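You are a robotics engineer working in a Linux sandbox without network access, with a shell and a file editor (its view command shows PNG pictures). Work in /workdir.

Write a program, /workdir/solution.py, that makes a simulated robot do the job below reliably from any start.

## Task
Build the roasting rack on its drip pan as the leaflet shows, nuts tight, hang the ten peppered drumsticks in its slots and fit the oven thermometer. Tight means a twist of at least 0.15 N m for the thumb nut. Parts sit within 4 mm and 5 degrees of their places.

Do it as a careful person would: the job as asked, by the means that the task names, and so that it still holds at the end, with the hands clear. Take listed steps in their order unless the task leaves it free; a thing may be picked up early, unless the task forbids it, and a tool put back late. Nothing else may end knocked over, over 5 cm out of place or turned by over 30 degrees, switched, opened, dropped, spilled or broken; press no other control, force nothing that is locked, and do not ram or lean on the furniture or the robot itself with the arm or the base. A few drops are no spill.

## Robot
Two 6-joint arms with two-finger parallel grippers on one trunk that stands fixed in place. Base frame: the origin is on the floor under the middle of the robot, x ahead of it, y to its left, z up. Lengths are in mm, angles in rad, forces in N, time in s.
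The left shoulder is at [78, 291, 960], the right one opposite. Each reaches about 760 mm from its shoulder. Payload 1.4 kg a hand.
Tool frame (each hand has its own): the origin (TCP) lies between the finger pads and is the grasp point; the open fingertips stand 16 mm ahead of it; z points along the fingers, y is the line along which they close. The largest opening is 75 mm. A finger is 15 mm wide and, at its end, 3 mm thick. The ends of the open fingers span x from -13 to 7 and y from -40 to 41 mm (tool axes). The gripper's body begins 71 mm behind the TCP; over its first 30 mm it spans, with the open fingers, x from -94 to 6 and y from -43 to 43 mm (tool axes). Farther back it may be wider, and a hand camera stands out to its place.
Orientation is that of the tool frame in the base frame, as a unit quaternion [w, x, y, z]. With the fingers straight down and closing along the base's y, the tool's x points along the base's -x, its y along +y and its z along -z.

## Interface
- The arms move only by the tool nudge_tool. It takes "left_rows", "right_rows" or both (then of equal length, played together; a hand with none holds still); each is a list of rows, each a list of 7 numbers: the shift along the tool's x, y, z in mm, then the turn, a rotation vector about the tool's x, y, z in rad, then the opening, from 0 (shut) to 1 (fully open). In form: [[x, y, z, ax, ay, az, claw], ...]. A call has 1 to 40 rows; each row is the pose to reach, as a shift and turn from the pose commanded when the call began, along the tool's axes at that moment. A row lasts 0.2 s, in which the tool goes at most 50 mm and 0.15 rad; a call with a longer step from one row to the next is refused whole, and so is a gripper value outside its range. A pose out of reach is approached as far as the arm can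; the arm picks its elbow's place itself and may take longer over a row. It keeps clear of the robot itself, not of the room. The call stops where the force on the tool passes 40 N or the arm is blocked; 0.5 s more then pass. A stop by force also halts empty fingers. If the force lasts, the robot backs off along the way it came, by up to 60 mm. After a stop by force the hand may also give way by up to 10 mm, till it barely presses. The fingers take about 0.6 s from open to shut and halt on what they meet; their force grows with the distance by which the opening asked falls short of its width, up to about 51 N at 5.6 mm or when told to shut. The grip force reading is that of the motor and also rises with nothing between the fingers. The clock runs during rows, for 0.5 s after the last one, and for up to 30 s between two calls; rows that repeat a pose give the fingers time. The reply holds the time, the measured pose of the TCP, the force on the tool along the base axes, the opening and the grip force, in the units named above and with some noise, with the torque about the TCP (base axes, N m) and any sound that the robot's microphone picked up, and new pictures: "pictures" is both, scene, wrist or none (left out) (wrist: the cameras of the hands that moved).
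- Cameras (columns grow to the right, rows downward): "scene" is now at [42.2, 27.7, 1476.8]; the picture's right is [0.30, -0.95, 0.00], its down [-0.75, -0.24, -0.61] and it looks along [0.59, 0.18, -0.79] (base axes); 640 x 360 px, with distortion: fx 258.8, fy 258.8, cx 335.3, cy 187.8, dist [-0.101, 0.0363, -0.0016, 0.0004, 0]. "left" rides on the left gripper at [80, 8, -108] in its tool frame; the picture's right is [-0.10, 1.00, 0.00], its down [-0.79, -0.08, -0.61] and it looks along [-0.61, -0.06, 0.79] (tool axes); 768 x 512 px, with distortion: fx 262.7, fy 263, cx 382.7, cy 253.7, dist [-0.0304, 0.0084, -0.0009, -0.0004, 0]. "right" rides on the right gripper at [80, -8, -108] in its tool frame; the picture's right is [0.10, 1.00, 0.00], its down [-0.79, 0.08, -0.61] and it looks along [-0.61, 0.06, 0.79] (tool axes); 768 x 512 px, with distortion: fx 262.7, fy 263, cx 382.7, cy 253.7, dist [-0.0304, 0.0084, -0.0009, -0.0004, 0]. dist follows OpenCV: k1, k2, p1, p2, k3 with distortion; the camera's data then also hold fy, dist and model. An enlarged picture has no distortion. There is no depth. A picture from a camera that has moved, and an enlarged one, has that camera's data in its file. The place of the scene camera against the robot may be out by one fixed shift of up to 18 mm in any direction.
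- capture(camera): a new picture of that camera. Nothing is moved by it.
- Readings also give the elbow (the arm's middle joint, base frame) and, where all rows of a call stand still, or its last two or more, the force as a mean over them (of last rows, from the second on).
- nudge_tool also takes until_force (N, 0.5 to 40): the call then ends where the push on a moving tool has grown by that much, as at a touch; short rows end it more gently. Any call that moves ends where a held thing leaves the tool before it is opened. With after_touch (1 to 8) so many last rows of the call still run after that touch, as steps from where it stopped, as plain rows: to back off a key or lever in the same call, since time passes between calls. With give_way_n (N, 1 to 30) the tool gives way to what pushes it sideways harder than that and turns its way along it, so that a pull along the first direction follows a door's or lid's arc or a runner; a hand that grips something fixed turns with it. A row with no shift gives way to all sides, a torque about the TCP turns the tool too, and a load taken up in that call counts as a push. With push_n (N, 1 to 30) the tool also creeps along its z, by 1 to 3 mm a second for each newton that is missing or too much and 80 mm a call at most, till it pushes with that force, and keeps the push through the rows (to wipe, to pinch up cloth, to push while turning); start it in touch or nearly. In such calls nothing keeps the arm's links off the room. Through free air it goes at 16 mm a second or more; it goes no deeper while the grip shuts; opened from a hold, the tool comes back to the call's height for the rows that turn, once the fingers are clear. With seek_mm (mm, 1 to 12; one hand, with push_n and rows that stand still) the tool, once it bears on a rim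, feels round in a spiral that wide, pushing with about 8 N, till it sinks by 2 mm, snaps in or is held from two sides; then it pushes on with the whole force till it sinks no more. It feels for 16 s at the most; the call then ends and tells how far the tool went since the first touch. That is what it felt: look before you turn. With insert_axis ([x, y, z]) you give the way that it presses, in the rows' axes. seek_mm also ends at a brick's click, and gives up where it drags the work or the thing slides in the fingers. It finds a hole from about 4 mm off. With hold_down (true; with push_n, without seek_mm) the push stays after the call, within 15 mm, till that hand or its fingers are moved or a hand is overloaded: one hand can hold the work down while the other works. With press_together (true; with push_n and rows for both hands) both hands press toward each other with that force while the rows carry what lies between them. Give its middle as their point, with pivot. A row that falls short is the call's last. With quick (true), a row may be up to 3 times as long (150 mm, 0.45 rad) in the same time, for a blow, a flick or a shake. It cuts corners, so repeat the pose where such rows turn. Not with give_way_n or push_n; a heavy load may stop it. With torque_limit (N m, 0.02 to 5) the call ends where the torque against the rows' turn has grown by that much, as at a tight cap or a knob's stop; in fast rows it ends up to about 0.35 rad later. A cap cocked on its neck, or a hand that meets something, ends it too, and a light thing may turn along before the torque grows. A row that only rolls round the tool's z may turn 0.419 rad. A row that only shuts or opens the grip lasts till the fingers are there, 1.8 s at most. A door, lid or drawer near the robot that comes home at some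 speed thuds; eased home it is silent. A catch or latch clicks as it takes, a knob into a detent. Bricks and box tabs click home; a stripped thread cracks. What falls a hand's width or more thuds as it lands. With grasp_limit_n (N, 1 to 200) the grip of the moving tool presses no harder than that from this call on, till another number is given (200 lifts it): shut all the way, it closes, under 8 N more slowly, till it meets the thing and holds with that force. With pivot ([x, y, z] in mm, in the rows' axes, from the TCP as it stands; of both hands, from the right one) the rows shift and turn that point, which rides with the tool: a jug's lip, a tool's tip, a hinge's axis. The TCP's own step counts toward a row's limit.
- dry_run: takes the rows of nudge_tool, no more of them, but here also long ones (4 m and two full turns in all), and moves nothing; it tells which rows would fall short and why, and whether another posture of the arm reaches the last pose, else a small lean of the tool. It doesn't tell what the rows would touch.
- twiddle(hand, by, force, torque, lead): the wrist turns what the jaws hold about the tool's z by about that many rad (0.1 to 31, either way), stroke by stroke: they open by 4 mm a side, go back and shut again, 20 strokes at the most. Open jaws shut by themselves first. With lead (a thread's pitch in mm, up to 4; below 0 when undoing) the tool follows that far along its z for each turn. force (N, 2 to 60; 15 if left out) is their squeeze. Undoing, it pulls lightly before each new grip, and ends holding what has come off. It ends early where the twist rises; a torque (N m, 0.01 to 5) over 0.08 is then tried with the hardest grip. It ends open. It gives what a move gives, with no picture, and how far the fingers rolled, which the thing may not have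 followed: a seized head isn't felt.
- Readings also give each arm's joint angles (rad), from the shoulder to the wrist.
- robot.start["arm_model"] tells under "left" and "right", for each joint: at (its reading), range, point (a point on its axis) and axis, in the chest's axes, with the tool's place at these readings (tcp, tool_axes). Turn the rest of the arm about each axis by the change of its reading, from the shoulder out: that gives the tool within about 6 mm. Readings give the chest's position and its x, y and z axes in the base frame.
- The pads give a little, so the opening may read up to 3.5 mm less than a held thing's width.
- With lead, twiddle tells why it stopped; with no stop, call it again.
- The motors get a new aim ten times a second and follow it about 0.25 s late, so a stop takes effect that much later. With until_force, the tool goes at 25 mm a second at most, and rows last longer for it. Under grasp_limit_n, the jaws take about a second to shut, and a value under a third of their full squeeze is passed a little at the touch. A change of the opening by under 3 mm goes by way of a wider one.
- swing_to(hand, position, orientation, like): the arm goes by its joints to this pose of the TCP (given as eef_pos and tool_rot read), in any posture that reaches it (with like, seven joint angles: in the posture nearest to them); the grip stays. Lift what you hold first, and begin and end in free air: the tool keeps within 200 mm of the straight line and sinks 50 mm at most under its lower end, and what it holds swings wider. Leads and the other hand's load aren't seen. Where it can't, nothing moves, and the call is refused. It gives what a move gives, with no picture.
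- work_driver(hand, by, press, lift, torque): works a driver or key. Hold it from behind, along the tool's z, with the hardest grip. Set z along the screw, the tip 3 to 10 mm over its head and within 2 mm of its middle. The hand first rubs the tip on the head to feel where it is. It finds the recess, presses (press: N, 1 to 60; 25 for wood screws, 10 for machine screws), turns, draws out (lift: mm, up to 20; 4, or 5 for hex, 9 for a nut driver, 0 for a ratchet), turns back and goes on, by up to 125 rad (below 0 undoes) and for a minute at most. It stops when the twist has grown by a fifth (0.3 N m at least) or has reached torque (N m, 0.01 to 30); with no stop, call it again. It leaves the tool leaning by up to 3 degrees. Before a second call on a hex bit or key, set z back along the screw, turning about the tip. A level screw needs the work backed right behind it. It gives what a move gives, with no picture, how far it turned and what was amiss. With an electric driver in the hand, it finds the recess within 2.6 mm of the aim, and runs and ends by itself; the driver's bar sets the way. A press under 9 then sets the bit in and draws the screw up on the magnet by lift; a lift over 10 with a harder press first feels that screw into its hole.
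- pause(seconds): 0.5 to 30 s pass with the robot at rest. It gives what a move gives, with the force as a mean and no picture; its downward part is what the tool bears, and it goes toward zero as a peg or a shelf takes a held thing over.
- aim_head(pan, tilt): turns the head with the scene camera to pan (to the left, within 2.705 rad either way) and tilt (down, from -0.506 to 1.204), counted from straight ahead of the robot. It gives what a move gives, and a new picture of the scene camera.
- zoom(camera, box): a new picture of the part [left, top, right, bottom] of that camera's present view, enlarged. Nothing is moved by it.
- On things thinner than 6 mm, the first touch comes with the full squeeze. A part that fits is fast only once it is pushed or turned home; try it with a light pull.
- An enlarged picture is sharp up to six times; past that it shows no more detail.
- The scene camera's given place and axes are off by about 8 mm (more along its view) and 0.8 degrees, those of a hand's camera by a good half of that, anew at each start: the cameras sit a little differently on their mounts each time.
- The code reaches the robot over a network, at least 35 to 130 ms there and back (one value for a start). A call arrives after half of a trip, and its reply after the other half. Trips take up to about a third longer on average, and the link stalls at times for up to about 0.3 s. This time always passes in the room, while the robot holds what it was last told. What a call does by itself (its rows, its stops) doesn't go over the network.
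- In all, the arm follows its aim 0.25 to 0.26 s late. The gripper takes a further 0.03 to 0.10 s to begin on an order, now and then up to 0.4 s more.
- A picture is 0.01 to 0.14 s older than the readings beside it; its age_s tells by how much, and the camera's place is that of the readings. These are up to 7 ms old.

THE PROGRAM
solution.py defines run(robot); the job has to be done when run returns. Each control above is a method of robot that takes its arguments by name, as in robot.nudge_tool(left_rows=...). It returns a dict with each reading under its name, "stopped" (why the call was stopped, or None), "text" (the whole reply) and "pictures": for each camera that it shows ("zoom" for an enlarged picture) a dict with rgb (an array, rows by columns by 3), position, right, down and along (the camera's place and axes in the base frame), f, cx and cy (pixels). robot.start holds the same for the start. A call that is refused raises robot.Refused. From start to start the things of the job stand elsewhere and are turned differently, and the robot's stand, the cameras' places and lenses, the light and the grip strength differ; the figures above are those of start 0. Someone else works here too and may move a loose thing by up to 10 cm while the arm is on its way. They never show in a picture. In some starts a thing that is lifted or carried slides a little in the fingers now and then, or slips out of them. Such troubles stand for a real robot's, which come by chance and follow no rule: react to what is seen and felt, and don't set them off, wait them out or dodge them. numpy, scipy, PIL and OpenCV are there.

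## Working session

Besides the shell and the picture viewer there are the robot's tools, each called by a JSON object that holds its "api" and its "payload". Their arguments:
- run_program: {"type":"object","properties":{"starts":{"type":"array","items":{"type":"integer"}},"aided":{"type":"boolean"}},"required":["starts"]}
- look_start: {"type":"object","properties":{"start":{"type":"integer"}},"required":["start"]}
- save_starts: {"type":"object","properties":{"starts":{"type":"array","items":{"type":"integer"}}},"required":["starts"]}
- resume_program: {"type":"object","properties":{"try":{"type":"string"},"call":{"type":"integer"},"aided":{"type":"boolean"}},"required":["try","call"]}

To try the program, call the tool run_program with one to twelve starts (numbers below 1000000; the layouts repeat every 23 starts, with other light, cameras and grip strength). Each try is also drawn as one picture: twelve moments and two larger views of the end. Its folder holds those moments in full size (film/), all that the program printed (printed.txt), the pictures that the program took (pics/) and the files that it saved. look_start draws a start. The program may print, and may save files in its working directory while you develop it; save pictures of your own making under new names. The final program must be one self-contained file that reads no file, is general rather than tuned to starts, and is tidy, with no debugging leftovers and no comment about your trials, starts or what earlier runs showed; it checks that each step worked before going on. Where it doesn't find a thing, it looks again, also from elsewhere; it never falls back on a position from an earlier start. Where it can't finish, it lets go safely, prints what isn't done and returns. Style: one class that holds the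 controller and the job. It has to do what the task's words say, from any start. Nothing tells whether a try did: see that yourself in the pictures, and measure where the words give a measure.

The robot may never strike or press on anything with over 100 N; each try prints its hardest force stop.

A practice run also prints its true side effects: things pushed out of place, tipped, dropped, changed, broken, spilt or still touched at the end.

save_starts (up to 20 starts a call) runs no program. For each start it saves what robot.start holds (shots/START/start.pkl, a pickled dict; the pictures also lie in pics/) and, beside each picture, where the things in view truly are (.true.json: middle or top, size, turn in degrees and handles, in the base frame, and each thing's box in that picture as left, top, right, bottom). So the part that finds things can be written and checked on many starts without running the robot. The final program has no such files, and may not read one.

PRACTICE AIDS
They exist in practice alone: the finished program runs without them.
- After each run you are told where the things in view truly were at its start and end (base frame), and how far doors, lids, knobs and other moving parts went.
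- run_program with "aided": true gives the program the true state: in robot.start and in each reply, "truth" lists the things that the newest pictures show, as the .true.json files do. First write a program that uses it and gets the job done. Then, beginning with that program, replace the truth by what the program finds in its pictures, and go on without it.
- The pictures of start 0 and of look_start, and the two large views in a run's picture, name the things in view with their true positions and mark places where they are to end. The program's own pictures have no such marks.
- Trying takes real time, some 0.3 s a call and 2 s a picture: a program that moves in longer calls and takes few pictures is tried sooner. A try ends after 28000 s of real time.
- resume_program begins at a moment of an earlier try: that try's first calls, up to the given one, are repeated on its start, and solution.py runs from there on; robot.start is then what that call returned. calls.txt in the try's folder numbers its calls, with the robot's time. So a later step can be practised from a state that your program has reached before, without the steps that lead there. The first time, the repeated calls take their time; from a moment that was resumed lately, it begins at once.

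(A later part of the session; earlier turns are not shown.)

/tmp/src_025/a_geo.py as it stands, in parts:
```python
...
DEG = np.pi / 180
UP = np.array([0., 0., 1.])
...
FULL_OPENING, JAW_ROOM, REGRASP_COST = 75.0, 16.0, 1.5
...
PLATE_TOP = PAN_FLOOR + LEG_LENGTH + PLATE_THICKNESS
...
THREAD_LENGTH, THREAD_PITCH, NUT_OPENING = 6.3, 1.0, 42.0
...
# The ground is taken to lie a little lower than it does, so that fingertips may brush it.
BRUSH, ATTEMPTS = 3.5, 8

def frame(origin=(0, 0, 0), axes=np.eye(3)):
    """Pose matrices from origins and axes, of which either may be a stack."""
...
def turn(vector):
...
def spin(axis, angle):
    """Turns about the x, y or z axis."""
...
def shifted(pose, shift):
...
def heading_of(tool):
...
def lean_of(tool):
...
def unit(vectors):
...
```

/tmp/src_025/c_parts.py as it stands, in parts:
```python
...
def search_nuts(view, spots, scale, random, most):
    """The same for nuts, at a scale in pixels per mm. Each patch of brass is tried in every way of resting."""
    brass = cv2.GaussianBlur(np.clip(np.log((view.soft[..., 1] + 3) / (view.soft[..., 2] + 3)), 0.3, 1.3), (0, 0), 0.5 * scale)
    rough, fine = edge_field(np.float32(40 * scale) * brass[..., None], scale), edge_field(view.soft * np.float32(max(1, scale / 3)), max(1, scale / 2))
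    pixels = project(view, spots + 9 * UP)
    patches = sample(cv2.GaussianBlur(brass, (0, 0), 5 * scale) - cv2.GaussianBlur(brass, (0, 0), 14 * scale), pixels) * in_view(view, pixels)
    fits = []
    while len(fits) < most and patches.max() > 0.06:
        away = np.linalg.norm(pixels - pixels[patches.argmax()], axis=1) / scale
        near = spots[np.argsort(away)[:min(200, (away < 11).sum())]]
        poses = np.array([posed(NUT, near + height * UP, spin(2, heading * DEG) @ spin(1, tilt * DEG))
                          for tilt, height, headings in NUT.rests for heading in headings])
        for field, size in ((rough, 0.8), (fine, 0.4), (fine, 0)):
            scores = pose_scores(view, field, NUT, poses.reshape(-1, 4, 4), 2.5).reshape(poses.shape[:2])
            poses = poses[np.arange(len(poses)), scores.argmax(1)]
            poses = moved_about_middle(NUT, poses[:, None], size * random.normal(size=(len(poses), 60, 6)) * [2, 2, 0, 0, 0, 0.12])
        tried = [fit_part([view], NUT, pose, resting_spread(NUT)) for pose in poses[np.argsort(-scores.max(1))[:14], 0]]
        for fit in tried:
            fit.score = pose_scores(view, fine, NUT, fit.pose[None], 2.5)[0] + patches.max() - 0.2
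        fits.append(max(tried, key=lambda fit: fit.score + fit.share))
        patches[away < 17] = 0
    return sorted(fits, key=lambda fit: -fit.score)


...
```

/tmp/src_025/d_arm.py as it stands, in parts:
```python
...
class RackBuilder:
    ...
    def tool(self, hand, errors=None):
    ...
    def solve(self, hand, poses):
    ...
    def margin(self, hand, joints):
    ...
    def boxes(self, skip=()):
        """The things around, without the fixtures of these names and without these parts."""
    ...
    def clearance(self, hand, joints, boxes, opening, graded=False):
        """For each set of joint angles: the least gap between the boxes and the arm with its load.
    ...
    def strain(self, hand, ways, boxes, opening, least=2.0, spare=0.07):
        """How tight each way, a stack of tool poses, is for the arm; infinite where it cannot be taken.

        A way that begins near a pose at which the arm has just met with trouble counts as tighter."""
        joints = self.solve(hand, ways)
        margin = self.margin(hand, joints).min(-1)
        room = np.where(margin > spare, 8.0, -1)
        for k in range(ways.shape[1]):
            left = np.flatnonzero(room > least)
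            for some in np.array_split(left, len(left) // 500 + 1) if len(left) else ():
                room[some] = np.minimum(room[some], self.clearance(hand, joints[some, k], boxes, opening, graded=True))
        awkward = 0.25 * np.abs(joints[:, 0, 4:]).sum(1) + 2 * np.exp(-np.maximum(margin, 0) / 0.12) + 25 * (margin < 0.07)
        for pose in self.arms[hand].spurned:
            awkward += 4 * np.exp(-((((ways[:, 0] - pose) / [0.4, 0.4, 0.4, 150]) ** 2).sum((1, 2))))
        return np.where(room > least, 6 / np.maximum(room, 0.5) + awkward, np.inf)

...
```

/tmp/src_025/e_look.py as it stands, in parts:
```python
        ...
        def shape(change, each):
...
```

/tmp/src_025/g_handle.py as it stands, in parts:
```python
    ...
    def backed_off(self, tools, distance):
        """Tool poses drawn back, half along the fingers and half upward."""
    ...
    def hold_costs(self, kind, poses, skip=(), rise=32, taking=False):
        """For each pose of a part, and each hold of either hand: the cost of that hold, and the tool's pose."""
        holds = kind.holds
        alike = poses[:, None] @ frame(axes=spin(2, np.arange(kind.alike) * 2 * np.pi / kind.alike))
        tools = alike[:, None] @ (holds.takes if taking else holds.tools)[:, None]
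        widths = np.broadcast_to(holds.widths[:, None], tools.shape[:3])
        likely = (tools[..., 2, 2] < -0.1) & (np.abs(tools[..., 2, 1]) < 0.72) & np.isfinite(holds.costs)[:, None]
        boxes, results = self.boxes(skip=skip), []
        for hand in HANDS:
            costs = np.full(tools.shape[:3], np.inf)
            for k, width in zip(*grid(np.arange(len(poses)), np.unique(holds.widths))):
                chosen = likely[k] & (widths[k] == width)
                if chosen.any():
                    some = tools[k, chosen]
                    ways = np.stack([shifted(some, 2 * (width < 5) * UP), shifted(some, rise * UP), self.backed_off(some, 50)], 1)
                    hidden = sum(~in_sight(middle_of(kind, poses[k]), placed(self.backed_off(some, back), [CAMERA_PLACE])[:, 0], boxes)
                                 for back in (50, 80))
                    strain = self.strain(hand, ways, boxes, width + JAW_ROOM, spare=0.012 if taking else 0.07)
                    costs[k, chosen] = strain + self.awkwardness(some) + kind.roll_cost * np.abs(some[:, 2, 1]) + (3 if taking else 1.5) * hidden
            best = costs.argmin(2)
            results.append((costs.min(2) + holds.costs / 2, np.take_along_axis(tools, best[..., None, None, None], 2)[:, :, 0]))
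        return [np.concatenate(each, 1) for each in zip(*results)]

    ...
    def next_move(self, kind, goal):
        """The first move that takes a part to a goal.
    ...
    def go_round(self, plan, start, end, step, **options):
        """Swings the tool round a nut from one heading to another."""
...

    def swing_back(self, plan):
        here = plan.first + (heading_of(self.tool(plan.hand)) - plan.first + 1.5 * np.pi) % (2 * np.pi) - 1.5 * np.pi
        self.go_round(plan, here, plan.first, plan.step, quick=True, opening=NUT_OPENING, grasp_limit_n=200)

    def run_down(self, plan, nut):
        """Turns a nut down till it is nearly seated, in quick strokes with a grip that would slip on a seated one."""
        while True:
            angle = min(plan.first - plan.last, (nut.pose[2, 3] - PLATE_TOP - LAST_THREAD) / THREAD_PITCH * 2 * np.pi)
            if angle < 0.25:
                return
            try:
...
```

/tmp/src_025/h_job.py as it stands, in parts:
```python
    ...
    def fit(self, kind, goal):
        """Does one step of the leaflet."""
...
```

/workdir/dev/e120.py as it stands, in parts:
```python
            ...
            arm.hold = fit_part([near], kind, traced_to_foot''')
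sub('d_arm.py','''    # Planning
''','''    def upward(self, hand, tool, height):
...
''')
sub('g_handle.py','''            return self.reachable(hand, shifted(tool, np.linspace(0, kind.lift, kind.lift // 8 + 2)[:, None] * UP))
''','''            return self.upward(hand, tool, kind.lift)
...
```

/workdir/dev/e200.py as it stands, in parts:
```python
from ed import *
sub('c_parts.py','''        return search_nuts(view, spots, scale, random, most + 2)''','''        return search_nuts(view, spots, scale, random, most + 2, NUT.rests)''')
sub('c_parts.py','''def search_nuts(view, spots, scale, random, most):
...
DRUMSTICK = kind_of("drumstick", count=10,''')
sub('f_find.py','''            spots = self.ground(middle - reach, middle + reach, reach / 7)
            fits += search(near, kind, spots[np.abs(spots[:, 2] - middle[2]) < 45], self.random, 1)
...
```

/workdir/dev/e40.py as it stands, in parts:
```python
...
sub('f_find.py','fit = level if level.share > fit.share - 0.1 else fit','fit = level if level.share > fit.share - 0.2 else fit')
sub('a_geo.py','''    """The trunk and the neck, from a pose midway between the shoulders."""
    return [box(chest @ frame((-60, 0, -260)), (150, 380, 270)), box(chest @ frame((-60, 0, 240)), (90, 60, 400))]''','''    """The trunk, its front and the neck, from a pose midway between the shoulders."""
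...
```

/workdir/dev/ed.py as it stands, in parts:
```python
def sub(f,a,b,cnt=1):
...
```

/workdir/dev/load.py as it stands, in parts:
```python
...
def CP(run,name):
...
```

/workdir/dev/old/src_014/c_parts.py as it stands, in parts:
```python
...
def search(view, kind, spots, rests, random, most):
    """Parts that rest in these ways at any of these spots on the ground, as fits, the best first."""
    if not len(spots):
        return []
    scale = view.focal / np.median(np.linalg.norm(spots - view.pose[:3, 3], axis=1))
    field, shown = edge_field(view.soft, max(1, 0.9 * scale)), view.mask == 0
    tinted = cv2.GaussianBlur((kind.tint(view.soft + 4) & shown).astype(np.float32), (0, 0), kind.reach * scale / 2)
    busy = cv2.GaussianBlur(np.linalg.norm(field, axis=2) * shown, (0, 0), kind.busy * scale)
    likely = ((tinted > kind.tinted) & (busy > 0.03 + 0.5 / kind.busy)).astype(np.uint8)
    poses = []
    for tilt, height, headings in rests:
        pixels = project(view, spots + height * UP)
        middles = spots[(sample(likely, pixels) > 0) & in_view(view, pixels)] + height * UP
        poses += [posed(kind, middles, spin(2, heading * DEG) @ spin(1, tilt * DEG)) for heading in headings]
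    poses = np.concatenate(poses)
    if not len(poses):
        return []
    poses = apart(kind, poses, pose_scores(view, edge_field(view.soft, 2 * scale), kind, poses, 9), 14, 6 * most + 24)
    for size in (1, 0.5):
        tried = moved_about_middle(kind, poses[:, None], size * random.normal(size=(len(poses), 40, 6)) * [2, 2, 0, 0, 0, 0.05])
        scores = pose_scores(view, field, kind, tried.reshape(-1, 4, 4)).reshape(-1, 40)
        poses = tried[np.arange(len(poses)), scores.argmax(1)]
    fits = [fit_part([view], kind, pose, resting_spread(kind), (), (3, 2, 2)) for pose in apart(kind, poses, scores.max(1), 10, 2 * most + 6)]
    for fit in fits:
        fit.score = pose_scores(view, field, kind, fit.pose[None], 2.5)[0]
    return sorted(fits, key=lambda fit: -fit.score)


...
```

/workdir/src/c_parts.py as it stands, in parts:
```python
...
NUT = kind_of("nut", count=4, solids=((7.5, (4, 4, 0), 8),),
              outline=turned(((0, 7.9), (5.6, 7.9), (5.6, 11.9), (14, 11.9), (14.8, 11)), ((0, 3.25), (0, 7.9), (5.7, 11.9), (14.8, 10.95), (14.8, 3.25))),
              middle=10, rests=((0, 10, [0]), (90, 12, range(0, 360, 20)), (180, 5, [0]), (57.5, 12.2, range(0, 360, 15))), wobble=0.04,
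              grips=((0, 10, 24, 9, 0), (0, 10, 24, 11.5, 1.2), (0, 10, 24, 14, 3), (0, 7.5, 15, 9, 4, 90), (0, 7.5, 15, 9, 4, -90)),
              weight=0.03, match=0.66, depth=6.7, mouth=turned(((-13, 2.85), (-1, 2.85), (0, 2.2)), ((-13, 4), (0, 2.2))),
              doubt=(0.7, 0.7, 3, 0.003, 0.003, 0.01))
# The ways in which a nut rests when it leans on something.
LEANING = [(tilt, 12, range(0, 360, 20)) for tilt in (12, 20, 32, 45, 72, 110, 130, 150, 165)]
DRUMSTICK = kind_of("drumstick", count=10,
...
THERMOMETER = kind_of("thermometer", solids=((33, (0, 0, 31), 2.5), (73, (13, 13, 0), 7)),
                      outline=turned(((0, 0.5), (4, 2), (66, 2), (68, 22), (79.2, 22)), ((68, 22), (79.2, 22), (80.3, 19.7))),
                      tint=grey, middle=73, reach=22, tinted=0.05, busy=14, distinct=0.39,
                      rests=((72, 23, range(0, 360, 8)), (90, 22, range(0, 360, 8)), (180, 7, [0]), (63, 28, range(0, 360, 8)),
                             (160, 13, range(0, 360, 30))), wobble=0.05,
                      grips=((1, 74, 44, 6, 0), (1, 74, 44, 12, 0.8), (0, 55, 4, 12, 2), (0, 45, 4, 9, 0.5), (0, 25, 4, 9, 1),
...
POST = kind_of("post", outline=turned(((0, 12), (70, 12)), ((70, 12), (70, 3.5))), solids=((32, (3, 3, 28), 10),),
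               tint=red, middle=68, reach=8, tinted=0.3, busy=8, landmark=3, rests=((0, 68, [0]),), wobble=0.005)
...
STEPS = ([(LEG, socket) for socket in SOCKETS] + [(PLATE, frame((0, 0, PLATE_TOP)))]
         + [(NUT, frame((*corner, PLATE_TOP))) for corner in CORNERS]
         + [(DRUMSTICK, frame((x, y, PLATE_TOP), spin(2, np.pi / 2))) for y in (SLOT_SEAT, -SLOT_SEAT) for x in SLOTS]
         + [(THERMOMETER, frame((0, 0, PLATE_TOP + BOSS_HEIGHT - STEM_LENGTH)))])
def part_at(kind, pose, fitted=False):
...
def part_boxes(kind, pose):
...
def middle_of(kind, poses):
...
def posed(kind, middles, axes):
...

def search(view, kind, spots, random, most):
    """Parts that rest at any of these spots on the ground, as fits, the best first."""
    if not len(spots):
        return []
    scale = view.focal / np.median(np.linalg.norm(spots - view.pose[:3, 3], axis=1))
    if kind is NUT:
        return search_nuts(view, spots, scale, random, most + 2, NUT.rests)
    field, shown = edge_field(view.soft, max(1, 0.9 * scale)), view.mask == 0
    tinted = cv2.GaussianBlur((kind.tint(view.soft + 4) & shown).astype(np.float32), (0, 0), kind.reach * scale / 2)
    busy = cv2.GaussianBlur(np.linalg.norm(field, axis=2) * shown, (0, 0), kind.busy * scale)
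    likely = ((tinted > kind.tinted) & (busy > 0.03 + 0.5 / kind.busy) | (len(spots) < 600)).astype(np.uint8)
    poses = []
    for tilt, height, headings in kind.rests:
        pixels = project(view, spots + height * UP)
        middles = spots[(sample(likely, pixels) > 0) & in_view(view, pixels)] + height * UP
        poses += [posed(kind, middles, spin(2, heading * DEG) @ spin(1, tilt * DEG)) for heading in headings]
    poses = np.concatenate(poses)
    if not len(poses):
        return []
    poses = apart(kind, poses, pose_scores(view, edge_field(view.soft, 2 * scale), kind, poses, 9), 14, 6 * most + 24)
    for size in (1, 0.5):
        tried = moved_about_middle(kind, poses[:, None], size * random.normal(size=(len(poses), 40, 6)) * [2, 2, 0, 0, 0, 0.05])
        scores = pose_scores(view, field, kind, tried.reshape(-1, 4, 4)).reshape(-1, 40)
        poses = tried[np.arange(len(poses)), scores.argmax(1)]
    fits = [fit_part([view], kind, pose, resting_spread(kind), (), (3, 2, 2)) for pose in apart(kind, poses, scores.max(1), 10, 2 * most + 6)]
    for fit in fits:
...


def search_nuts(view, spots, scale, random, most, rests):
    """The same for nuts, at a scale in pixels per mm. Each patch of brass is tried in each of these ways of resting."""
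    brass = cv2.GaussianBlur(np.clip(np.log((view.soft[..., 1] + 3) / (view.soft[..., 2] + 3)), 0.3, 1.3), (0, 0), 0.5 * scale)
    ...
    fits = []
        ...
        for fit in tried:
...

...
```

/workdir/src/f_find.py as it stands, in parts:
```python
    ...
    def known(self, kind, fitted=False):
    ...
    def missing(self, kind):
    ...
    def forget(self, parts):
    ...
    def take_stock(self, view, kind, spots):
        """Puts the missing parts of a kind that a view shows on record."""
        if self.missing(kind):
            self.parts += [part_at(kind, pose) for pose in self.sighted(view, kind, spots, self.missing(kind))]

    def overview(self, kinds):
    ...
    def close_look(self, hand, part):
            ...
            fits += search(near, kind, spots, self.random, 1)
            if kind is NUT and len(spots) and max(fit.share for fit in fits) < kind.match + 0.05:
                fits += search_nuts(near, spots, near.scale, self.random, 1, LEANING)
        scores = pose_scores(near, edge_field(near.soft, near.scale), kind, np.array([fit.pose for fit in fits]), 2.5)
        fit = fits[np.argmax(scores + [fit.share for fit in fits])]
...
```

```bash
cd /workdir/dev; cat > e201.py <<'E'
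from ed import *
sub('c_parts.py','''def search(view, kind, spots, random, most):
    """Parts that rest at any of these spots on the ground, as fits, the best first."""
    if not len(spots):
        return []
''','''def search(view, kind, spots, random, most, rests=None):
    """Parts that rest at any of these spots on the ground, in their usual ways or in these, as fits, the best first."""
    if not len(spots):
        return []
    rests = rests or kind.rests
''')
sub('c_parts.py','most + 2, NUT.rests)','most + 2, rests)')
sub('c_parts.py','''    for tilt, height, headings in kind.rests:
        pixels''','''    for tilt, height, headings in rests:
        pixels''')
sub('c_parts.py','Each patch of brass is tried in each of these ways of resting.','Each patch of brass is tried in every way of resting.')
sub('c_parts.py','(12, 20, 32, 45, 72, 110, 130, 150, 165)','(12, 20, 32, 45, 72)')
sub('f_find.py','''            if kind is NUT and len(spots) and max(fit.share for fit in fits) < kind.match + 0.05:
                fits += search_nuts(near, spots, near.scale, self.random, 1, LEANING)
''','''            if kind is NUT and max(fit.share for fit in fits) < kind.match + 0.05:
                fits += search(near, kind, spots, self.random, 1, LEANING)
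''')
sub('f_find.py','''        if self.missing(kind):
            self.parts += [part_at''','''        if self.missing(kind):
            spots = spots[(spots[:, 2] < PLATE_TOP) | (kind is not THERMOMETER)]
            self.parts += [part_at''')
sub('a_geo.py','BRUSH, ATTEMPTS = 3.5, 8','BRUSH, ATTEMPTS = 3.5, 12')
E
python e201.py; cat > t124.py <<'E'
from load import *
run='025_start240'
b=CP(run,'plate'); b.troubles=(Trouble,)
print([(p.kind.name,middle_of(p.kind,p.pose).round(),p.fitted) for p in b.parts if p.kind.name not in('drumstick','leg')])
b.forget(b.known(NUT)+b.known(THERMOMETER))
goal=[g for k,g in STEPS if k is NUT][3]
for th in (0,1):
  if th: b.parts.append(part_at(THERMOMETER,posed(THERMOMETER,np.array([293.2,-449.8,747.1]),spin(1,np.pi))))
  for m,ax in (((179,-410,752.5),(0.29,0.09,0.95)),((178,-410,753),(0.29,0.09,0.95)),((180,-411,752),(0.29,0.1,0.95)),((178,-409,751),(0.29,0.1,0.95)),((186,-408,750),(0.03,0,1)),((183,-408,751),(0.08,0.04,1))):
    ax=unit(np.array(ax)); R=turn(np.cross(UP,ax)/np.linalg.norm(np.cross(UP,ax))*np.arccos(ax[2]))
    p=part_at(NUT,posed(NUT,np.array(m,float),R)); b.parts.append(p)
    c,t=b.hold_costs(NUT,p.pose[None],(p,),taking=True)
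    ok=np.flatnonzero(np.isfinite(c[0]))
    try:
        mv=b.next_move(NUT,shifted(goal,THREAD_LENGTH*UP)); s='%s %s h%d l%d r%d final %s'%(mv.hand,mv.part.kind.name,heading_of(mv.tool)/DEG,lean_of(mv.tool)/DEG,np.arcsin(mv.tool[2,1])/DEG,mv.final)
    except Trouble as e: s=str(e)
    print(th,m,len(ok),c.min().round(1),s)
    b.forget([p]); b.vain_spots=[]
E
OMP_NUM_THREADS=1 timeout 200 python t124.py
```

```text
[('plate', array([  0.,   0., 907.]), True), ('post', array([ 116., -367.,  818.]), False)]
0 (179, -410, 752.5) 1 7.1 right nut h29 l42 r3 final True
0 (178, -410, 753) 2 6.7 right nut h29 l42 r3 final True
0 (180, -411, 752) 0 inf no nut is within reach
0 (178, -409, 751) 0 inf no nut is within reach
0 (186, -408, 750) 0 inf no nut is within reach
0 (183, -408, 751) 2 4.3 right nut h-14 l36 r-3 final True
1 (179, -410, 752.5) 1 7.1 right nut h29 l42 r3 final True
1 (178, -410, 753) 2 6.7 right nut h29 l42 r3 final True
1 (180, -411, 752) 0 inf right thermometer h0 l70 r0 final False
1 (178, -409, 751) 0 inf right thermometer h0 l70 r0 final False
1 (186, -408, 750) 0 inf right thermometer h0 l70 r0 final False
1 (183, -408, 751) 2 4.3 right nut h-14 l36 r-3 final True
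```

```bash
cd /workdir/dev; grep -n "def holds_of\|def kind_of" -A34 ../src/c_parts.py | sed -n 1,75p; grep -n "def place_room" -A32 ../src/e_look.py; cat > t125.py <<'E'
from load import *
run='025_start240'
b=CP(run,'plate'); b.troubles=(Trouble,)
b.forget(b.known(NUT)+b.known(THERMOMETER))
m,ax=(180,-411,752),(0.29,0.1,0.95)
ax=unit(np.array(ax)); R=turn(np.cross(UP,ax)/np.linalg.norm(np.cross(UP,ax))*np.arccos(ax[2]))
pose=posed(NUT,np.array(m,float),R); kind=NUT; holds=kind.holds
alike=pose@frame(axes=spin(2,np.arange(kind.alike)*2*np.pi/kind.alike))
tools=(alike[None]@holds.takes[:,None]); W=np.broadcast_to(holds.widths[:,None],tools.shape[:2]); C=np.broadcast_to(holds.costs[:,None],tools.shape[:2])
likely=(tools[...,2,2]<-0.1)&(np.abs(tools[...,2,1])<0.72)&np.isfinite(C)
T,W,C=tools[likely],W[likely],C[likely]
ways=np.stack([T,shifted(T,32*UP),b.backed_off(T,50)],1); J=b.solve('right',ways); mg=b.margin('right',J).min(1)
ok=mg>0.012; T,W,C,J,mg=T[ok],W[ok],C[ok],J[ok],mg[ok]; print(len(T))
groups={**b.obstacles,'post':part_boxes(POST,b.known(POST)[0].pose)}
rows=[]
for i in range(len(T)):
    g={k:b.clearance('right',J[i],v,W[i]+16,graded=True) for k,v in groups.items() if len(v)}
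    rows.append((min(x.min() for x in g.values()),i,g))
for r,i,g in sorted(rows,key=lambda r:-r[0])[:16]:
    print('%.1f h%d l%d r%d w%d c%.1f mg%.2f'%(r,heading_of(T[i])/DEG,lean_of(T[i])/DEG,np.arcsin(T[i][2,1])/DEG,W[i],C[i],mg[i]),{k:v.round(1) for k,v in g.items() if v.min()<4})
E
OMP_NUM_THREADS=1 timeout 200 python t125.py
```

```text
117:def kind_of(name, solids, grips=((0, 0, 0, 0, 0),), spins=(0,), **traits):
118-    usual = dict(count=1, alike=24, landmark=0, squeeze=200, lift=40, depth=16, hover=16, tries=5, tolerance=4, on_top=True, plain=0.33,
119-                 distinct=0.33, match=0.55, roll_cost=0, end_on_cost=10)
120-    return Record(name=name, solids=solids, holds=holds_on(solids, grips, spins), **{**usual, **traits})
121-
122-
123-# outline: its edges as seen from a place. solids: swollen boxes (height of the middle, half sizes, swelling).
124-# tint: a colour that makes up the share 'tinted' within reach of the height 'middle' on its axis; busy: the reach
125-# within which it shows edges. rests: the tilts, in degrees, at which it can lie, with the height of that middle and
126-# the headings that look different; wobble: how far off such a tilt it may be. alike: into how many like sectors a
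127-# turn about its axis falls. landmark: one in how many of its edges helps to place a camera while it is loose.
128-# squeeze and lift: the force and the height with which it is picked up. roll_cost, end_on_cost: the harm of a hold
129-# with jaws that are not level, and of one in which the hand's camera sees it end on while it is fitted.
130-# depth: how far it slips into its place; mouth: the edges of what it slips into or over; hover: the gap from which
131-# it is lined up, so many tries at the most. doubt: the spread of its pose once it is in its place; tolerance: how
132-# far off that it may be seen; on_top: whether only what shows of it over the plate counts there. plain, distinct:
133-# the least score with which it shows there, and loose; match: the least share of its edges that a close look finds.
134-LEG = kind_of("leg", count=4, outline=leg_edges, solids=((75, (6, 6, 75), 0.5), (156, (0, 0, 7), 2)),
135-              tint=grey, middle=148, reach=6, tinted=0.2, busy=5, landmark=1,
136-              rests=((90, 6, range(0, 360, 5)),), wobble=0.008, alike=4,
137-              grips=((0, 115, 12, 6, 0), (0, 100, 12, 11, 0.5), (0, 85, 12, 11, 1)), weight=0.15, lift=72,
138-              depth=SOCKET_TOP - PAN_FLOOR, mouth=socket_edges, hover=38, doubt=(2, 2, 3, 0.008, 0.008, 0.02), tolerance=7,
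139-              on_top=False, plain=0.17)
140-# The hand's camera has to see a held leg's foot.
141-LEG.holds.costs += np.clip(np.arccos(unit(inverse(LEG.holds.tools)[:, :3, 3] - CAMERA_PLACE) @ CAMERA_AXIS) / DEG - 34, 0, 6) ** 2 / 4
142-PLATE = kind_of("plate", outline=plate_edges, solids=((-1.5, (156, 68, 0), 2), (12, (0, 0, 4), 12)),
143-                tint=grey, middle=0, reach=60, tinted=0.75, busy=8, landmark=1,
144-                rests=((0, 14, range(0, 180, 3)),), wobble=0.008, alike=2,
145-                grips=((1, 16, 24, 6, 0),), spins=range(0, 180, 45), weight=0.8, end_on_cost=0, doubt=(0.7, 0.7, 2, 0.012, 0.012, 0.005))
146-NUT = kind_of("nut", count=4, solids=((7.5, (4, 4, 0), 8),),
147-              outline=turned(((0, 7.9), (5.6, 7.9), (5.6, 11.9), (14, 11.9), (14.8, 11)), ((0, 3.25), (0, 7.9), (5.7, 11.9), (14.8, 10.95), (14.8, 3.25))),
148-              middle=10, rests=((0, 10, [0]), (90, 12, range(0, 360, 20)), (180, 5, [0]), (57.5, 12.2, range(0, 360, 15))), wobble=0.04,
149-              grips=((0, 10, 24, 9, 0), (0, 10, 24, 11.5, 1.2), (0, 10, 24, 14, 3), (0, 7.5, 15, 9, 4, 90), (0, 7.5, 15, 9, 4, -90)),
150-              weight=0.03, match=0.66, depth=6.7, mouth=turned(((-13, 2.85), (-1, 2.85), (0, 2.2)), ((-13, 4), (0, 2.2))),
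151-              doubt=(0.7, 0.7, 3, 0.003, 0.003, 0.01))
154:    def place_room(self):
155-        """Records the obstacles other than the parts."""
156-        chest = frame(np.mean([self.shoulder(hand)[:3, 3] for hand in HANDS], 0), self.site[:3, :3].T)
157-        self.obstacles.update(robot=robot_boxes(chest), pan=pan_boxes(),
158-                              sockets=[block((*corner - 10.5, TABLE_TOP), (*corner + 10.5, SOCKET_TOP)) for corner in CORNERS],
159-                              holders=[block((-12, -12, 0), (12, 12, 18), self.mat @ holder) for holder in HOLDERS],
160-                              leaflet=[block((-8, -216, -160), (305, 216, 8), self.mat @ self.leaflet)],
161-                              ground=[block((-240, -620, 600), (600, 620, TABLE_TOP - BRUSH), self.mat),
162-                                      block((*np.negative(MAT_HALF), 700), (*MAT_HALF, MAT_TOP - BRUSH), self.mat)])
163-
164-    def face(self, points):
165-        """Turns the head to some points, and gives its view."""
166-        way = placed(self.site, [np.mean(points, 0)])[0] - HEAD
167-        picture = self.call("aim_head", pan=float(np.arctan2(way[1], way[0])),
168-                            tilt=float(min(1.2, np.arctan2(-way[2], np.hypot(*way[:2])))))["pictures"]["scene"]
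169-        return self.covered("scene", make_view(picture, self.head_error @ inverse(self.site) @ camera_pose(picture), self.gains["scene"]))
170-
171-    def survey(self, points):
172-        """The head's view of some points, matched to the kit; the match also tells whether the pan has been pushed."""
173-        view = self.face(points)
174-        pose, views = view.pose, [view, self.enlarged("scene", view, points)]
175-        landmarks = self.landmarks(pose[:3, 3])
176-        shown = {id(each): thinned(each, landmarks) for each in views}
177-
178-        def motion(change):
179-            return frame((*change[6:8], 0), spin(2, change[8]))
180-
181-        def shape(change, each):
182-            edges = shown[id(each)]
183-            return edges_at(pose @ inverse(nudged(pose, change)), np.where(over_pan(edges)[:, None], edges_at(motion(change), edges), edges))
184-
185-        head = [3, 3, 3, 0.3 * DEG, 0.3 * DEG, 0.3 * DEG]
186-        fit = fit_edges(views, shape, head + [2, 2, 0.7 * DEG], (5, 3, 2, 2))
108
1.9 h-13 l35 r-9 w24 c3.0 mg0.24 {'post': array([1.9, 8.6, 8.6])}
1.8 h29 l42 r3 w24 c3.0 mg0.08 {'ground': array([1.8, 8.6, 8.6]), 'post': array([3.3, 8.6, 8.6])}
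1.8 h-28 l38 r-13 w24 c3.0 mg0.17 {'post': array([1.8, 8.6, 8.6])}
1.7 h-13 l35 r-9 w24 c1.2 mg0.23 {'ground': array([3. , 8.6, 8.6]), 'post': array([1.7, 8.6, 8.6])}
1.6 h-28 l38 r-13 w24 c1.2 mg0.16 {'ground': array([3.2, 8.6, 8.6]), 'post': array([1.6, 8.6, 8.6])}
1.6 h-13 l35 r-9 w24 c0.0 mg0.22 {'ground': array([2.5, 8.6, 8.6]), 'post': array([1.6, 8.6, 8.6])}
1.5 h-28 l38 r-13 w24 c0.0 mg0.15 {'ground': array([1.8, 8.6, 8.6]), 'post': array([1.5, 8.6, 8.6])}
1.4 h29 l52 r3 w24 c3.0 mg0.38 {'ground': array([1.4, 8.6, 8.6]), 'post': array([4. , 7.9, 8.6])}
1.3 h15 l32 r-1 w24 c0.0 mg0.02 {'ground': array([1.3, 8.6, 8.6]), 'post': array([2. , 8.1, 8.6])}
1.0 h15 l32 r-1 w24 c3.0 mg0.04 {'ground': array([1. , 8.6, 8.6]), 'post': array([1. , 8.6, 8.6])}
0.7 h0 l33 r-5 w24 c3.0 mg0.20 {'ground': array([3.4, 8.6, 8.6]), 'post': array([0.7, 8.6, 8.6])}
0.4 h15 l32 r-1 w24 c1.2 mg0.03 {'ground': array([0.4, 8.6, 8.6]), 'post': array([1.5, 8.5, 8.6])}
0.4 h29 l42 r3 w24 c1.2 mg0.07 {'ground': array([0.4, 8.6, 8.6]), 'post': array([3.2, 8.6, 8.6])}
0.3 h0 l33 r-5 w24 c1.2 mg0.19 {'ground': array([3.1, 8.6, 8.6]), 'post': array([0.3, 8.6, 8.6])}
0.3 h29 l52 r3 w24 c1.2 mg0.37 {'ground': array([0.3, 8.6, 8.6]), 'post': array([3.8, 7.2, 8.6])}
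-0.1 h0 l33 r-5 w24 c0.0 mg0.18 {'ground': array([3.1, 8.6, 8.6]), 'post': array([-0.1,  8.6,  8.6])}
```

```bash
cd /workdir/dev; for s in 240 248 251; do grep -n -B3 -A2 "cannot get there" ../runs/025_start$s/log.txt | cut -c1-420; done | head -50
```

```text
136-[384 778s]   settle 2 [-0.2 -1.7 -0.7]
137-[387 783s]   test 0.23 z 1.18 drift [-3.4  1.6] T35 l2 a2 w22
138-[391 790s]   ! nudge_tool ["left hand out of reach, approached as far as the arm can: row 1 (row 1: the arm can't take that pose from this posture; short by 0.0 mm and 0.052 rad)"]
139:[391 790s] RECOVER <run_path>.Trouble: the left arm was stopped: it cannot get there ['insist', 'fit_with_checkpoints', 'fit', 'fit', 'tighten', 'test_stroke', 'test_stroke', 'swing_back', 'go_round', 'go_round', 'follow', 'send']
140-[396 800s] STEP nut [143.  45. 907.]
141-[399 802s]   fitted nut scene 0.45 [142.6  45.5 907.8] off [-0.4  0.5 -0.4] [-0. -0.  0.] TRUE []
--
146-[420 854s]   run 908.2>907.6 5 T5 l-0 a1 w22 | T-2 l-0 a1 w22 | T5 l-0 a1 w22 | T-2 l-0 a1 w22 | T15 l-0 a6 w21 | T13 l-0 a4 w21 | T15 l-0 a3 w22
147-[422 859s]   settle 2 [ 0.1  0.9 -0.8]
148-[425 864s]   ! nudge_tool ["left hand out of reach, approached as far as the arm can: row 1 (row 1: the arm can't take that pose from this posture; short by 0.0 mm and 0.052 rad)"]
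149:[425 864s] RECOVER <run_path>.Trouble: the left arm was stopped: it cannot get there ['insist', 'fit_with_checkpoints', 'fit', 'fit', 'tighten', 'test_stroke', 'test_stroke', 'swing_back', 'go_round', 'go_round', 'follow', 'send']
150-[430 874s] STEP nut [143.  45. 907.]
151-[433 875s]   fitted nut scene 0.45 [142.7  45.6 907.6] off [-0.3  0.6 -0. ] [-0. -0.  0.] TRUE []
--
169-[478 958s]   test 0.24 z 0.56 drift [0.6 0.1] T33 l1 a1 w21
170-[480 963s]   settle 2 [-0.  -1.4  0.6]
171-[483 968s]   ! nudge_tool ["left hand out of reach, approached as far as the arm can: row 1 (row 1: the arm can't take that pose from this posture; short by 0.0 mm and 0.052 rad)"]
172:[483 968s] RECOVER <run_path>.Trouble: the left arm was stopped: it cannot get there ['insist', 'fit_with_checkpoints', 'fit', 'fit', 'tighten', 'test_stroke', 'test_stroke', 'swing_back', 'go_round', 'go_round', 'follow', 'send']
173-[488 978s] STEP nut [143.  45. 907.]
174-[491 979s]   fitted nut scene 0.46 [142.5  45.5 907.7] off [-0.5  0.5  0.2] [-0. -0.  0.] TRUE []
157-[337 686s]   test 0.02 z 0.24 drift [1.6 1. ] T6 l1 a3 w23 | T18 l1 a1 w23 | T9 l1 a1 w23
158-[337 686s]   run 907.2>907.2 0 
159-[343 698s]   ! nudge_tool ["left hand out of reach, approached as far as the arm can: row 1 (row 1: the arm can't take that pose from this posture; short by 0.0 mm and 0.052 rad)"]
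160:[343 698s] RECOVER <run_path>.Trouble: the left arm was stopped: it cannot get there ['insist', 'fit_with_checkpoints', 'fit', 'fit', 'tighten', 'test_stroke', 'test_stroke', 'swing_back', 'go_round', 'go_round', 'follow', 'send']
161-[348 706s] STEP nut [143.  45. 907.]
162-[351 707s]   fitted nut scene 0.50 [143.7  44.5 907.2] off [ 0.7 -0.5  0.2] [ 0. -0. -0.] TRUE []
307-[928 1940s]   test 0.12 z 0.24 drift [-2.2  2.2] T6 l0 a1 w23 | T9 l-0 a0 w23 | T19 l1 a0 w23
308-[928 1940s]   run 907.2>907.2 0 
309-[933 1950s]   ! nudge_tool ["right hand out of reach, approached as far as the arm can: row 1 (row 1: the arm can't take that pose from this posture; short by 0.0 mm and 0.07 rad)"]
310:[933 1950s] RECOVER <run_path>.Trouble: the right arm was stopped: it cannot get there ['insist', 'fit_with_checkpoints', 'fit', 'fit', 'tighten', 'test_stroke', 'test_stroke', 'swing_back', 'go_round', 'go_round', 'follow', 'send']
311-[938 1959s] STEP nut [-143.  -45.  907.]
312-[941 1961s]   fitted nut scene 0.55 [-143.2  -45.6  907.2] off [-0.2 -0.6  0. ] [-0. -0.  0.] TRUE []
```

```bash
cd /workdir/dev; cat > e202.py <<'E'
from ed import *
sub('g_handle.py','''    def swing_back(self, plan):
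        here = plan.first + (heading_of(self.tool(plan.hand)) - plan.first + 1.5 * np.pi) % (2 * np.pi) - 1.5 * np.pi
        self.go_round(plan, here, plan.first, plan.step, quick=True, opening=NUT_OPENING, grasp_limit_n=200)
''','''    def swing_back(self, plan):
        """Opens the jaws and swings them to where a stroke begins; if the open jaws fall short of that, they get a second try."""
        for last_try in (False, True):
            here = plan.first + (heading_of(self.tool(plan.hand)) - plan.first + 1.5 * np.pi) % (2 * np.pi) - 1.5 * np.pi
            try:
                return self.go_round(plan, here, plan.first, plan.step, quick=True, opening=NUT_OPENING, grasp_limit_n=200)
            except Trouble:
                if last_try or self.arms[plan.hand].width < NUT_OPENING - 6:
                    raise
''')
sub('g_handle.py','''        boxes, results = self.boxes(skip=skip), []
''','''        boxes, results = self.boxes(skip=skip), []
        least, spare = (1.2 if kind is NUT else 2.0, 0.012) if taking else (2.0, 0.07)
''')
sub('g_handle.py','width + JAW_ROOM, spare=0.012 if taking else 0.07)','width + JAW_ROOM, least, spare)')
sub('d_arm.py','return np.where(room > least, 6 / np.maximum(room, 0.5) + awkward, np.inf)','return np.where(room > least, 6 / np.maximum(room, 0.5) + 8 * (room < 2) + awkward, np.inf)')
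E
python e202.py; export OMP_NUM_THREADS=1; timeout 200 python t124.py; python names.py; diff -r /tmp/src_025 ../src
```

```text
[('plate', array([  0.,   0., 907.]), True), ('post', array([ 116., -367.,  818.]), False)]
0 (179, -410, 752.5) 5 7.1 right nut h-13 l34 r-9 final True
0 (178, -410, 753) 6 6.7 right nut h29 l42 r3 final True
0 (180, -411, 752) 5 12.9 right nut h-13 l35 r-9 final True
0 (178, -409, 751) 1 15.2 right nut h-13 l35 r-9 final True
0 (186, -408, 750) 3 13.4 right nut h-14 l38 r0 final True
0 (183, -408, 751) 3 4.3 right nut h-14 l36 r-3 final True
1 (179, -410, 752.5) 5 7.1 right nut h-13 l34 r-9 final True
1 (178, -410, 753) 6 6.7 right nut h29 l42 r3 final True
1 (180, -411, 752) 5 12.9 right nut h-13 l35 r-9 final True
1 (178, -409, 751) 1 15.2 right nut h-13 l35 r-9 final True
1 (186, -408, 750) 3 13.4 right nut h-14 l38 r0 final True
1 (183, -408, 751) 3 4.3 right nut h-14 l36 r-3 final True
unused local between change
unused local robot_boxes chest
unused local polygon_edges step
unused local misses at
unused local socket_edges eye
unused local socket_edges step
unused local holds_on solid
unused local part_boxes pose
unused local search tilt
unused local search middles
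unused local search_nuts near
unused local finger_boxes opening
unused local survey landmarks
unused local known kind
unused local known fitted
unused local forget parts
unused local ground on_plate
unused local slot_costs skip
unused local stops headings
unused local next_move runs
unused local lift_way change
unused local layout s
unused local layout nm
unused local desc s
unused local hl s
unused local true name
unused globals {'run'}
unused methods set()
unknown self attrs set()
diff -r /tmp/src_025/a_geo.py ../src/a_geo.py
74c74
< BRUSH, ATTEMPTS = 3.5, 8
---
> BRUSH, ATTEMPTS = 3.5, 12
diff -r /tmp/src_025/c_parts.py ../src/c_parts.py
151a152,153
> # The ways in which a nut rests when it leans on something.
> LEANING = [(tilt, 12, range(0, 360, 20)) for tilt in (12, 20, 32, 45, 72)]
300,301c302,303
< def search(view, kind, spots, random, most):
<     """Parts that rest at any of these spots on the ground, as fits, the best first."""
---
> def search(view, kind, spots, random, most, rests=None):
>     """Parts that rest at any of these spots on the ground, in their usual ways or in these, as fits, the best first."""
303a306
>     rests = rests or kind.rests
306c309
<         return search_nuts(view, spots, scale, random, most + 2)
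---
>         return search_nuts(view, spots, scale, random, most + 2, rests)
312c315
<     for tilt, height, headings in kind.rests:
---
>     for tilt, height, headings in rests:
330c333
< def search_nuts(view, spots, scale, random, most):
---
> def search_nuts(view, spots, scale, random, most, rests):
341c344
<                           for tilt, height, headings in NUT.rests for heading in headings])
---
>                           for tilt, height, headings in rests for heading in headings])
diff -r /tmp/src_025/d_arm.py ../src/d_arm.py
128c128
<         return np.where(room > least, 6 / np.maximum(room, 0.5) + awkward, np.inf)
---
>         return np.where(room > least, 6 / np.maximum(room, 0.5) + 8 * (room < 2) + awkward, np.inf)
diff -r /tmp/src_025/f_find.py ../src/f_find.py
71a72
>             spots = spots[(spots[:, 2] < PLATE_TOP) | (kind is not THERMOMETER)]
136c137,140
<             fits += search(near, kind, spots[np.abs(spots[:, 2] - middle[2]) < 45], self.random, 1)
---
>             spots = spots[np.abs(spots[:, 2] - middle[2]) < 45]
>             fits += search(near, kind, spots, self.random, 1)
>             if kind is NUT and max(fit.share for fit in fits) < kind.match + 0.05:
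>                 fits += search(near, kind, spots, self.random, 1, LEANING)
diff -r /tmp/src_025/g_handle.py ../src/g_handle.py
28a29
>         least, spare = (1.2 if kind is NUT else 2.0, 0.012) if taking else (2.0, 0.07)
38c39
<                     strain = self.strain(hand, ways, boxes, width + JAW_ROOM, spare=0.012 if taking else 0.07)
---
>                     strain = self.strain(hand, ways, boxes, width + JAW_ROOM, least, spare)
420,421c421,428
<         here = plan.first + (heading_of(self.tool(plan.hand)) - plan.first + 1.5 * np.pi) % (2 * np.pi) - 1.5 * np.pi
<         self.go_round(plan, here, plan.first, plan.step, quick=True, opening=NUT_OPENING, grasp_limit_n=200)
---
>         """Opens the jaws and swings them to where a stroke begins; if the open jaws fall short of that, they get a second try."""
>         for last_try in (False, True):
>             here = plan.first + (heading_of(self.tool(plan.hand)) - plan.first + 1.5 * np.pi) % (2 * np.pi) - 1.5 * np.pi
>             try:
>                 return self.go_round(plan, here, plan.first, plan.step, quick=True, opening=NUT_OPENING, grasp_limit_n=200)
>             except Trouble:
>                 if last_try or self.arms[plan.hand].width < NUT_OPENING - 6:
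>                     raise
```

```bash
cd /workdir/dev; cat mk.py; export OMP_NUM_THREADS=1; (timeout 500 python -u mock.py 10 > /tmp/mock10.txt 2>&1 &) ; cat ../src/b_vis.py
```

```text
import sys,glob
src=''.join(open(f).read() for f in sorted(glob.glob('/workdir/src/[a-y]_*.py')))
if len(sys.argv)==1: out=src+open('/workdir/src/z_run.py').read()
else:
    st=[open(f).read() for p in sys.argv[2:] for f in glob.glob('/workdir/runs/'+p)]
    out=src+'RESUME=%r\n'%st+open('/workdir/dev/dbg.py').read()+open('/workdir/dev/'+sys.argv[1]).read()
compile(out,'solution.py','exec'); open('/workdir/solution.py','w').write(out)
import time; print(time.strftime('%H:%M'),len(out.split('\n')),'lines')

# Edges are arrays of rows (x, y, z, and the edge's direction there).

def line_edges(start, end, count):
    start, end = np.array(start, float), np.array(end, float)
    along = (np.arange(count)[:, None] + 0.5) / count
    return np.hstack([start + (end - start) * along, np.tile((end - start) / np.linalg.norm(end - start), (count, 1))])


def polygon_edges(corners, z, step):
    corners = np.c_[corners, np.full(len(corners), z)]
    return np.vstack([line_edges(a, b, max(1, round(np.linalg.norm(b - a) / step)))
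                      for a, b in zip(corners, np.roll(corners, -1, 0))])


def arc_edges(centre, radius, angles):
    outward = np.c_[np.cos(angles), np.sin(angles), np.zeros(len(angles))]
    return np.hstack([centre + radius * outward, np.cross(UP, outward)])


def ring_edges(centre, radius, count):
    return arc_edges(centre, radius, np.arange(count) * 2 * np.pi / count)


def rectangle_edges(centre, half, step, rounding=0):
    """The anticlockwise outline of a level rectangle."""
    edges = []
    for k in range(4):
        a, b = half if k % 2 == 0 else half[::-1]
        side = [line_edges((a, rounding - b, 0), (a, b - rounding, 0), max(2, round(2 * (b - rounding) / step)))]
        if rounding:
            side.append(arc_edges((a - rounding, b - rounding, 0), rounding, np.array([15, 45, 75]) * DEG))
        edges.append(edges_at(frame(centre, spin(2, k * np.pi / 2)), np.vstack(side)))
    return np.vstack(edges)


def edges_at(pose, edges):
    return np.concatenate([placed(pose, edges[:, :3]), edges[:, 3:] @ np.swapaxes(pose[..., :3, :3], -1, -2)], -1)


def faces(eye, edges):
    """For an anticlockwise level outline: where the wall under it faces the eye."""
    return ((eye - edges[:, :3]) * np.cross(edges[:, 3:], UP)).sum(1) > 0


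def plate_outline(step):
    """The plate's top face, with its middle at the origin."""
    side = [(-158, -70)]
    for x in SLOTS[::-1]:
        side += [(x - 13.5, -70), (x - 9, -62), (x - 9, -34), (x + 9, -34), (x + 9, -62), (x + 13.5, -70)]
    side = np.array(side + [(158, -70)])
    return polygon_edges(np.vstack([side, -side]), 0, step)


def camera_pose(picture):
    axes = np.array([picture["right"], picture["down"], picture["along"]], float).T
    return frame(picture["position"], Rotation.from_matrix(axes).as_matrix())


def make_view(picture, pose, gains=1.0):
    """An undistorted picture with its camera, and a soft copy with these gains on its colours."""
    image, focal = np.ascontiguousarray(picture["rgb"]), picture["f"]
    centre = np.array([picture["cx"], picture["cy"]]) - 0.5
    if picture.get("dist") is not None:
        ideal = np.array([[focal, 0, centre[0]], [0, focal, centre[1]], [0, 0, 1]])
        lens = ideal.copy()
        lens[1, 1] = picture.get("fy", focal)
        image = cv2.undistort(image, lens, np.array(picture["dist"], float), None, ideal)
    return Record(image=image, soft=cv2.GaussianBlur(image * np.float32(gains), (0, 0), 0.8), focal=focal, centre=centre,
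                  pose=pose, scale=max(1, focal / 263) ** 0.7, mask=np.zeros(image.shape[:2], np.uint8))


def project(view, points):
    local = (points - view.pose[:3, 3]) @ view.pose[:3, :3]
    return view.centre + view.focal * local[..., :2] / np.maximum(local[..., 2:], 1e-3)


def sample(image, pixels):
    flat = np.clip(pixels, -9, 9999).reshape(-1, 2).astype(np.float32)
    rows = np.resize(flat, (len(flat) // 1000 + 1, 1000, 2))
    values = cv2.remap(image, rows, None, cv2.INTER_LINEAR, borderMode=cv2.BORDER_REPLICATE)
    return values.reshape((-1,) + image.shape[2:])[:len(flat)].reshape(pixels.shape[:-1] + image.shape[2:])


def in_view(view, pixels, border=3):
    height, width = view.image.shape[:2]
    inside = ((pixels > border) & (pixels < np.array([width, height]) - 1 - border)).all(-1)
    return inside if view.mask is None else inside & (sample(view.mask, pixels) == 0)


def project_edges(view, edges):
    """The pixels of edges, and unit normals that point to their right as seen in the picture."""
    pixels = project(view, edges[..., :3])
    along = project(view, edges[..., :3] + 0.3 * edges[..., 3:]) - pixels
    return pixels, unit(along)[..., ::-1] * [-1, 1]


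def thinned(view, edges):
    """The edges in view, without those that crowd together in the picture."""
    pixels = project(view, edges[:, :3])
    first = np.unique(pixels // 5, axis=0, return_index=True)[1]
    return edges[first[in_view(Record(image=view.image, mask=None), pixels[first], -40)]]


def match_edges(view, edges, reach):
    """For each edge, the strongest step in colour within reach of it."""
    reach = np.ceil(reach * view.scale)
    pixels, normals = project_edges(view, edges)
    seen = in_view(view, pixels, reach + 2)
    offsets = np.arange(-reach - 1, reach + 1.01, 0.5)
    across = pixels[:, None] + offsets[:, None] * normals[:, None]
    profile = sum(sample(view.soft, across + k * normals[:, None, ::-1] * [1, -1]) for k in (-1.5, 0, 1.5)) / 3
    steps, offsets = np.linalg.norm(profile[:, 2:] - profile[:, :-2], axis=2), offsets[1:-1]
    best = np.clip(np.argmax(steps * np.exp(-0.5 * (offsets / reach) ** 2), 1), 1, len(offsets) - 2)
    before, peak, after = (steps[np.arange(len(best)), best + k] for k in (-1, 0, 1))
    offset = offsets[best] + 0.5 * np.clip(0.5 * (before - after) / np.minimum(before - 2 * peak + after, -1e-6), -1, 1)
    return pixels + normals * offset[:, None], normals, seen, seen & (peak > 4) & (np.abs(offset) < reach - 0.5)


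def fit_edges(views, shape, spread, reaches=(6, 3, 2), start=None):
    """Finds the parameters at which shape(parameters, view) lies on the edges in the views.

    The spread is that of the parameters about zero, as deviations or as a covariance."""
    spread = np.asarray(spread, float)
    covariance = spread if spread.ndim == 2 else np.diag(spread ** 2)
    prior, probes = np.linalg.inv(covariance), np.diag(np.sqrt(np.diag(covariance)) * 1e-3)
    values = np.zeros(len(prior)) if start is None else np.array(start, float)
    for reach in reaches:
        matches = [match_edges(view, shape(values, view), reach) for view in views]

        def misses(at):
            return np.concatenate([((project(view, shape(at, view)[:, :3]) - pixels) * normals).sum(1)[found] / view.scale
                                   for view, (pixels, normals, _, found) in zip(views, matches)])

        miss = misses(values)
        slopes = np.array([(misses(values + probe) - miss) / probe.sum() for probe in probes]).T
        step = np.zeros(len(values))
        for width in np.geomspace(reach / 2, max(0.3, reach / 6), 6):
            weights = 1 / (1 + ((miss + slopes @ step) / width) ** 2) / (0.1 + len(miss) / 200)
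            information = slopes.T @ (slopes * weights[:, None])
            step = -np.linalg.solve(information + prior, slopes.T @ (weights * miss) + prior @ values)
        values = values + step
    hits = int((np.abs(miss + slopes @ step) < 0.9).sum())
    return Record(values=values, covariance=np.linalg.inv(information + prior), hits=hits,
                  share=hits / max(1, sum(match[2].sum() for match in matches)))


def redness(view):
    """A picture that is light on the mat, and dark on wood, which is more yellow, and on grey."""
    return 500 * np.clip(cv2.GaussianBlur(np.log(view.soft + 10) @ np.float32([1, -2, 1]), (0, 0), 1), 0.1, 0.3)[..., None]


def finger_edges(opening):
    """The outline of both fingers as the hand's camera sees it, in the tool frame."""
    edges = np.vstack([line_edges((6.3, 2.3, 15), (7, 7.4, -14.4), 10)[:-1], line_edges((7, 7.4, -14.4), (8.2, 23.5, -54.7), 12)[1:-3],
                       line_edges((7, 0.25, 14.8), (-5.6, -0.3, 16.2), 4), line_edges((-5.6, -0.3, 16.2), (-41, 1.2, -25), 14)[1:],
                       [[6.1, 1.8, 15.4, 0, 1, 0]]]) + [0, opening / 2, 0, 0, 0, 0]
    return np.vstack([edges, edges * [1, -1, 1, 1, -1, 1]])


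def edge_field(image, blur):
    """Where a picture has steps in colour, and their direction as a doubled angle."""
    down, across = np.gradient(image, axis=(0, 1))
    strength = (down ** 2 + across ** 2).sum(2) + 64
    field = np.dstack([(across ** 2 - down ** 2).sum(2) / strength, 2 * (across * down).sum(2) / strength])
    return cv2.GaussianBlur(field, (0, 0), blur)


def edge_scores(view, field, edges):
    """For stacks of edges: how much of each stack lies along steps in colour."""
    scores = []
    for part in np.array_split(edges, len(edges) // 2000 + 1):
        pixels, normals = project_edges(view, part)
        doubled = np.stack([normals[..., 0] ** 2 - normals[..., 1] ** 2, 2 * normals[..., 0] * normals[..., 1]], -1)
        scores.append(((sample(field, pixels) * doubled).sum(-1) * in_view(view, pixels)).mean(-1))
    return np.concatenate(scores)


def level_search(view, image, edges, stages):
    """The shift and turn on the level that lay some edges best on the steps in an image.

    A stage is: a step in place, a step in angle, how many steps are tried each way in x, y and angle, and a blur."""
    best = np.eye(4)
    for shift, angle, counts, blur in stages:
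        x, y, yaw = grid(*(np.arange(-count, count + 1) for count in counts))
        poses = best @ frame(shift * np.c_[x, y, 0 * x], spin(2, angle * yaw))
        best = poses[np.argmax(edge_scores(view, edge_field(image, blur), edges_at(poses, edges)))]
    return best


def cover(mask, view, centres, radii):
    """Marks what these balls hide."""
    depths = (centres - view.pose[:3, 3]) @ view.pose[:3, 2]
    for pixel, radius in zip(project(view, centres[depths > 0]), (view.focal * radii / np.maximum(depths, 30))[depths > 0]):
        cv2.circle(mask, tuple(int(v) for v in np.clip(pixel, -5000, 5000)), int(radius), 255, -1)
    return mask
```

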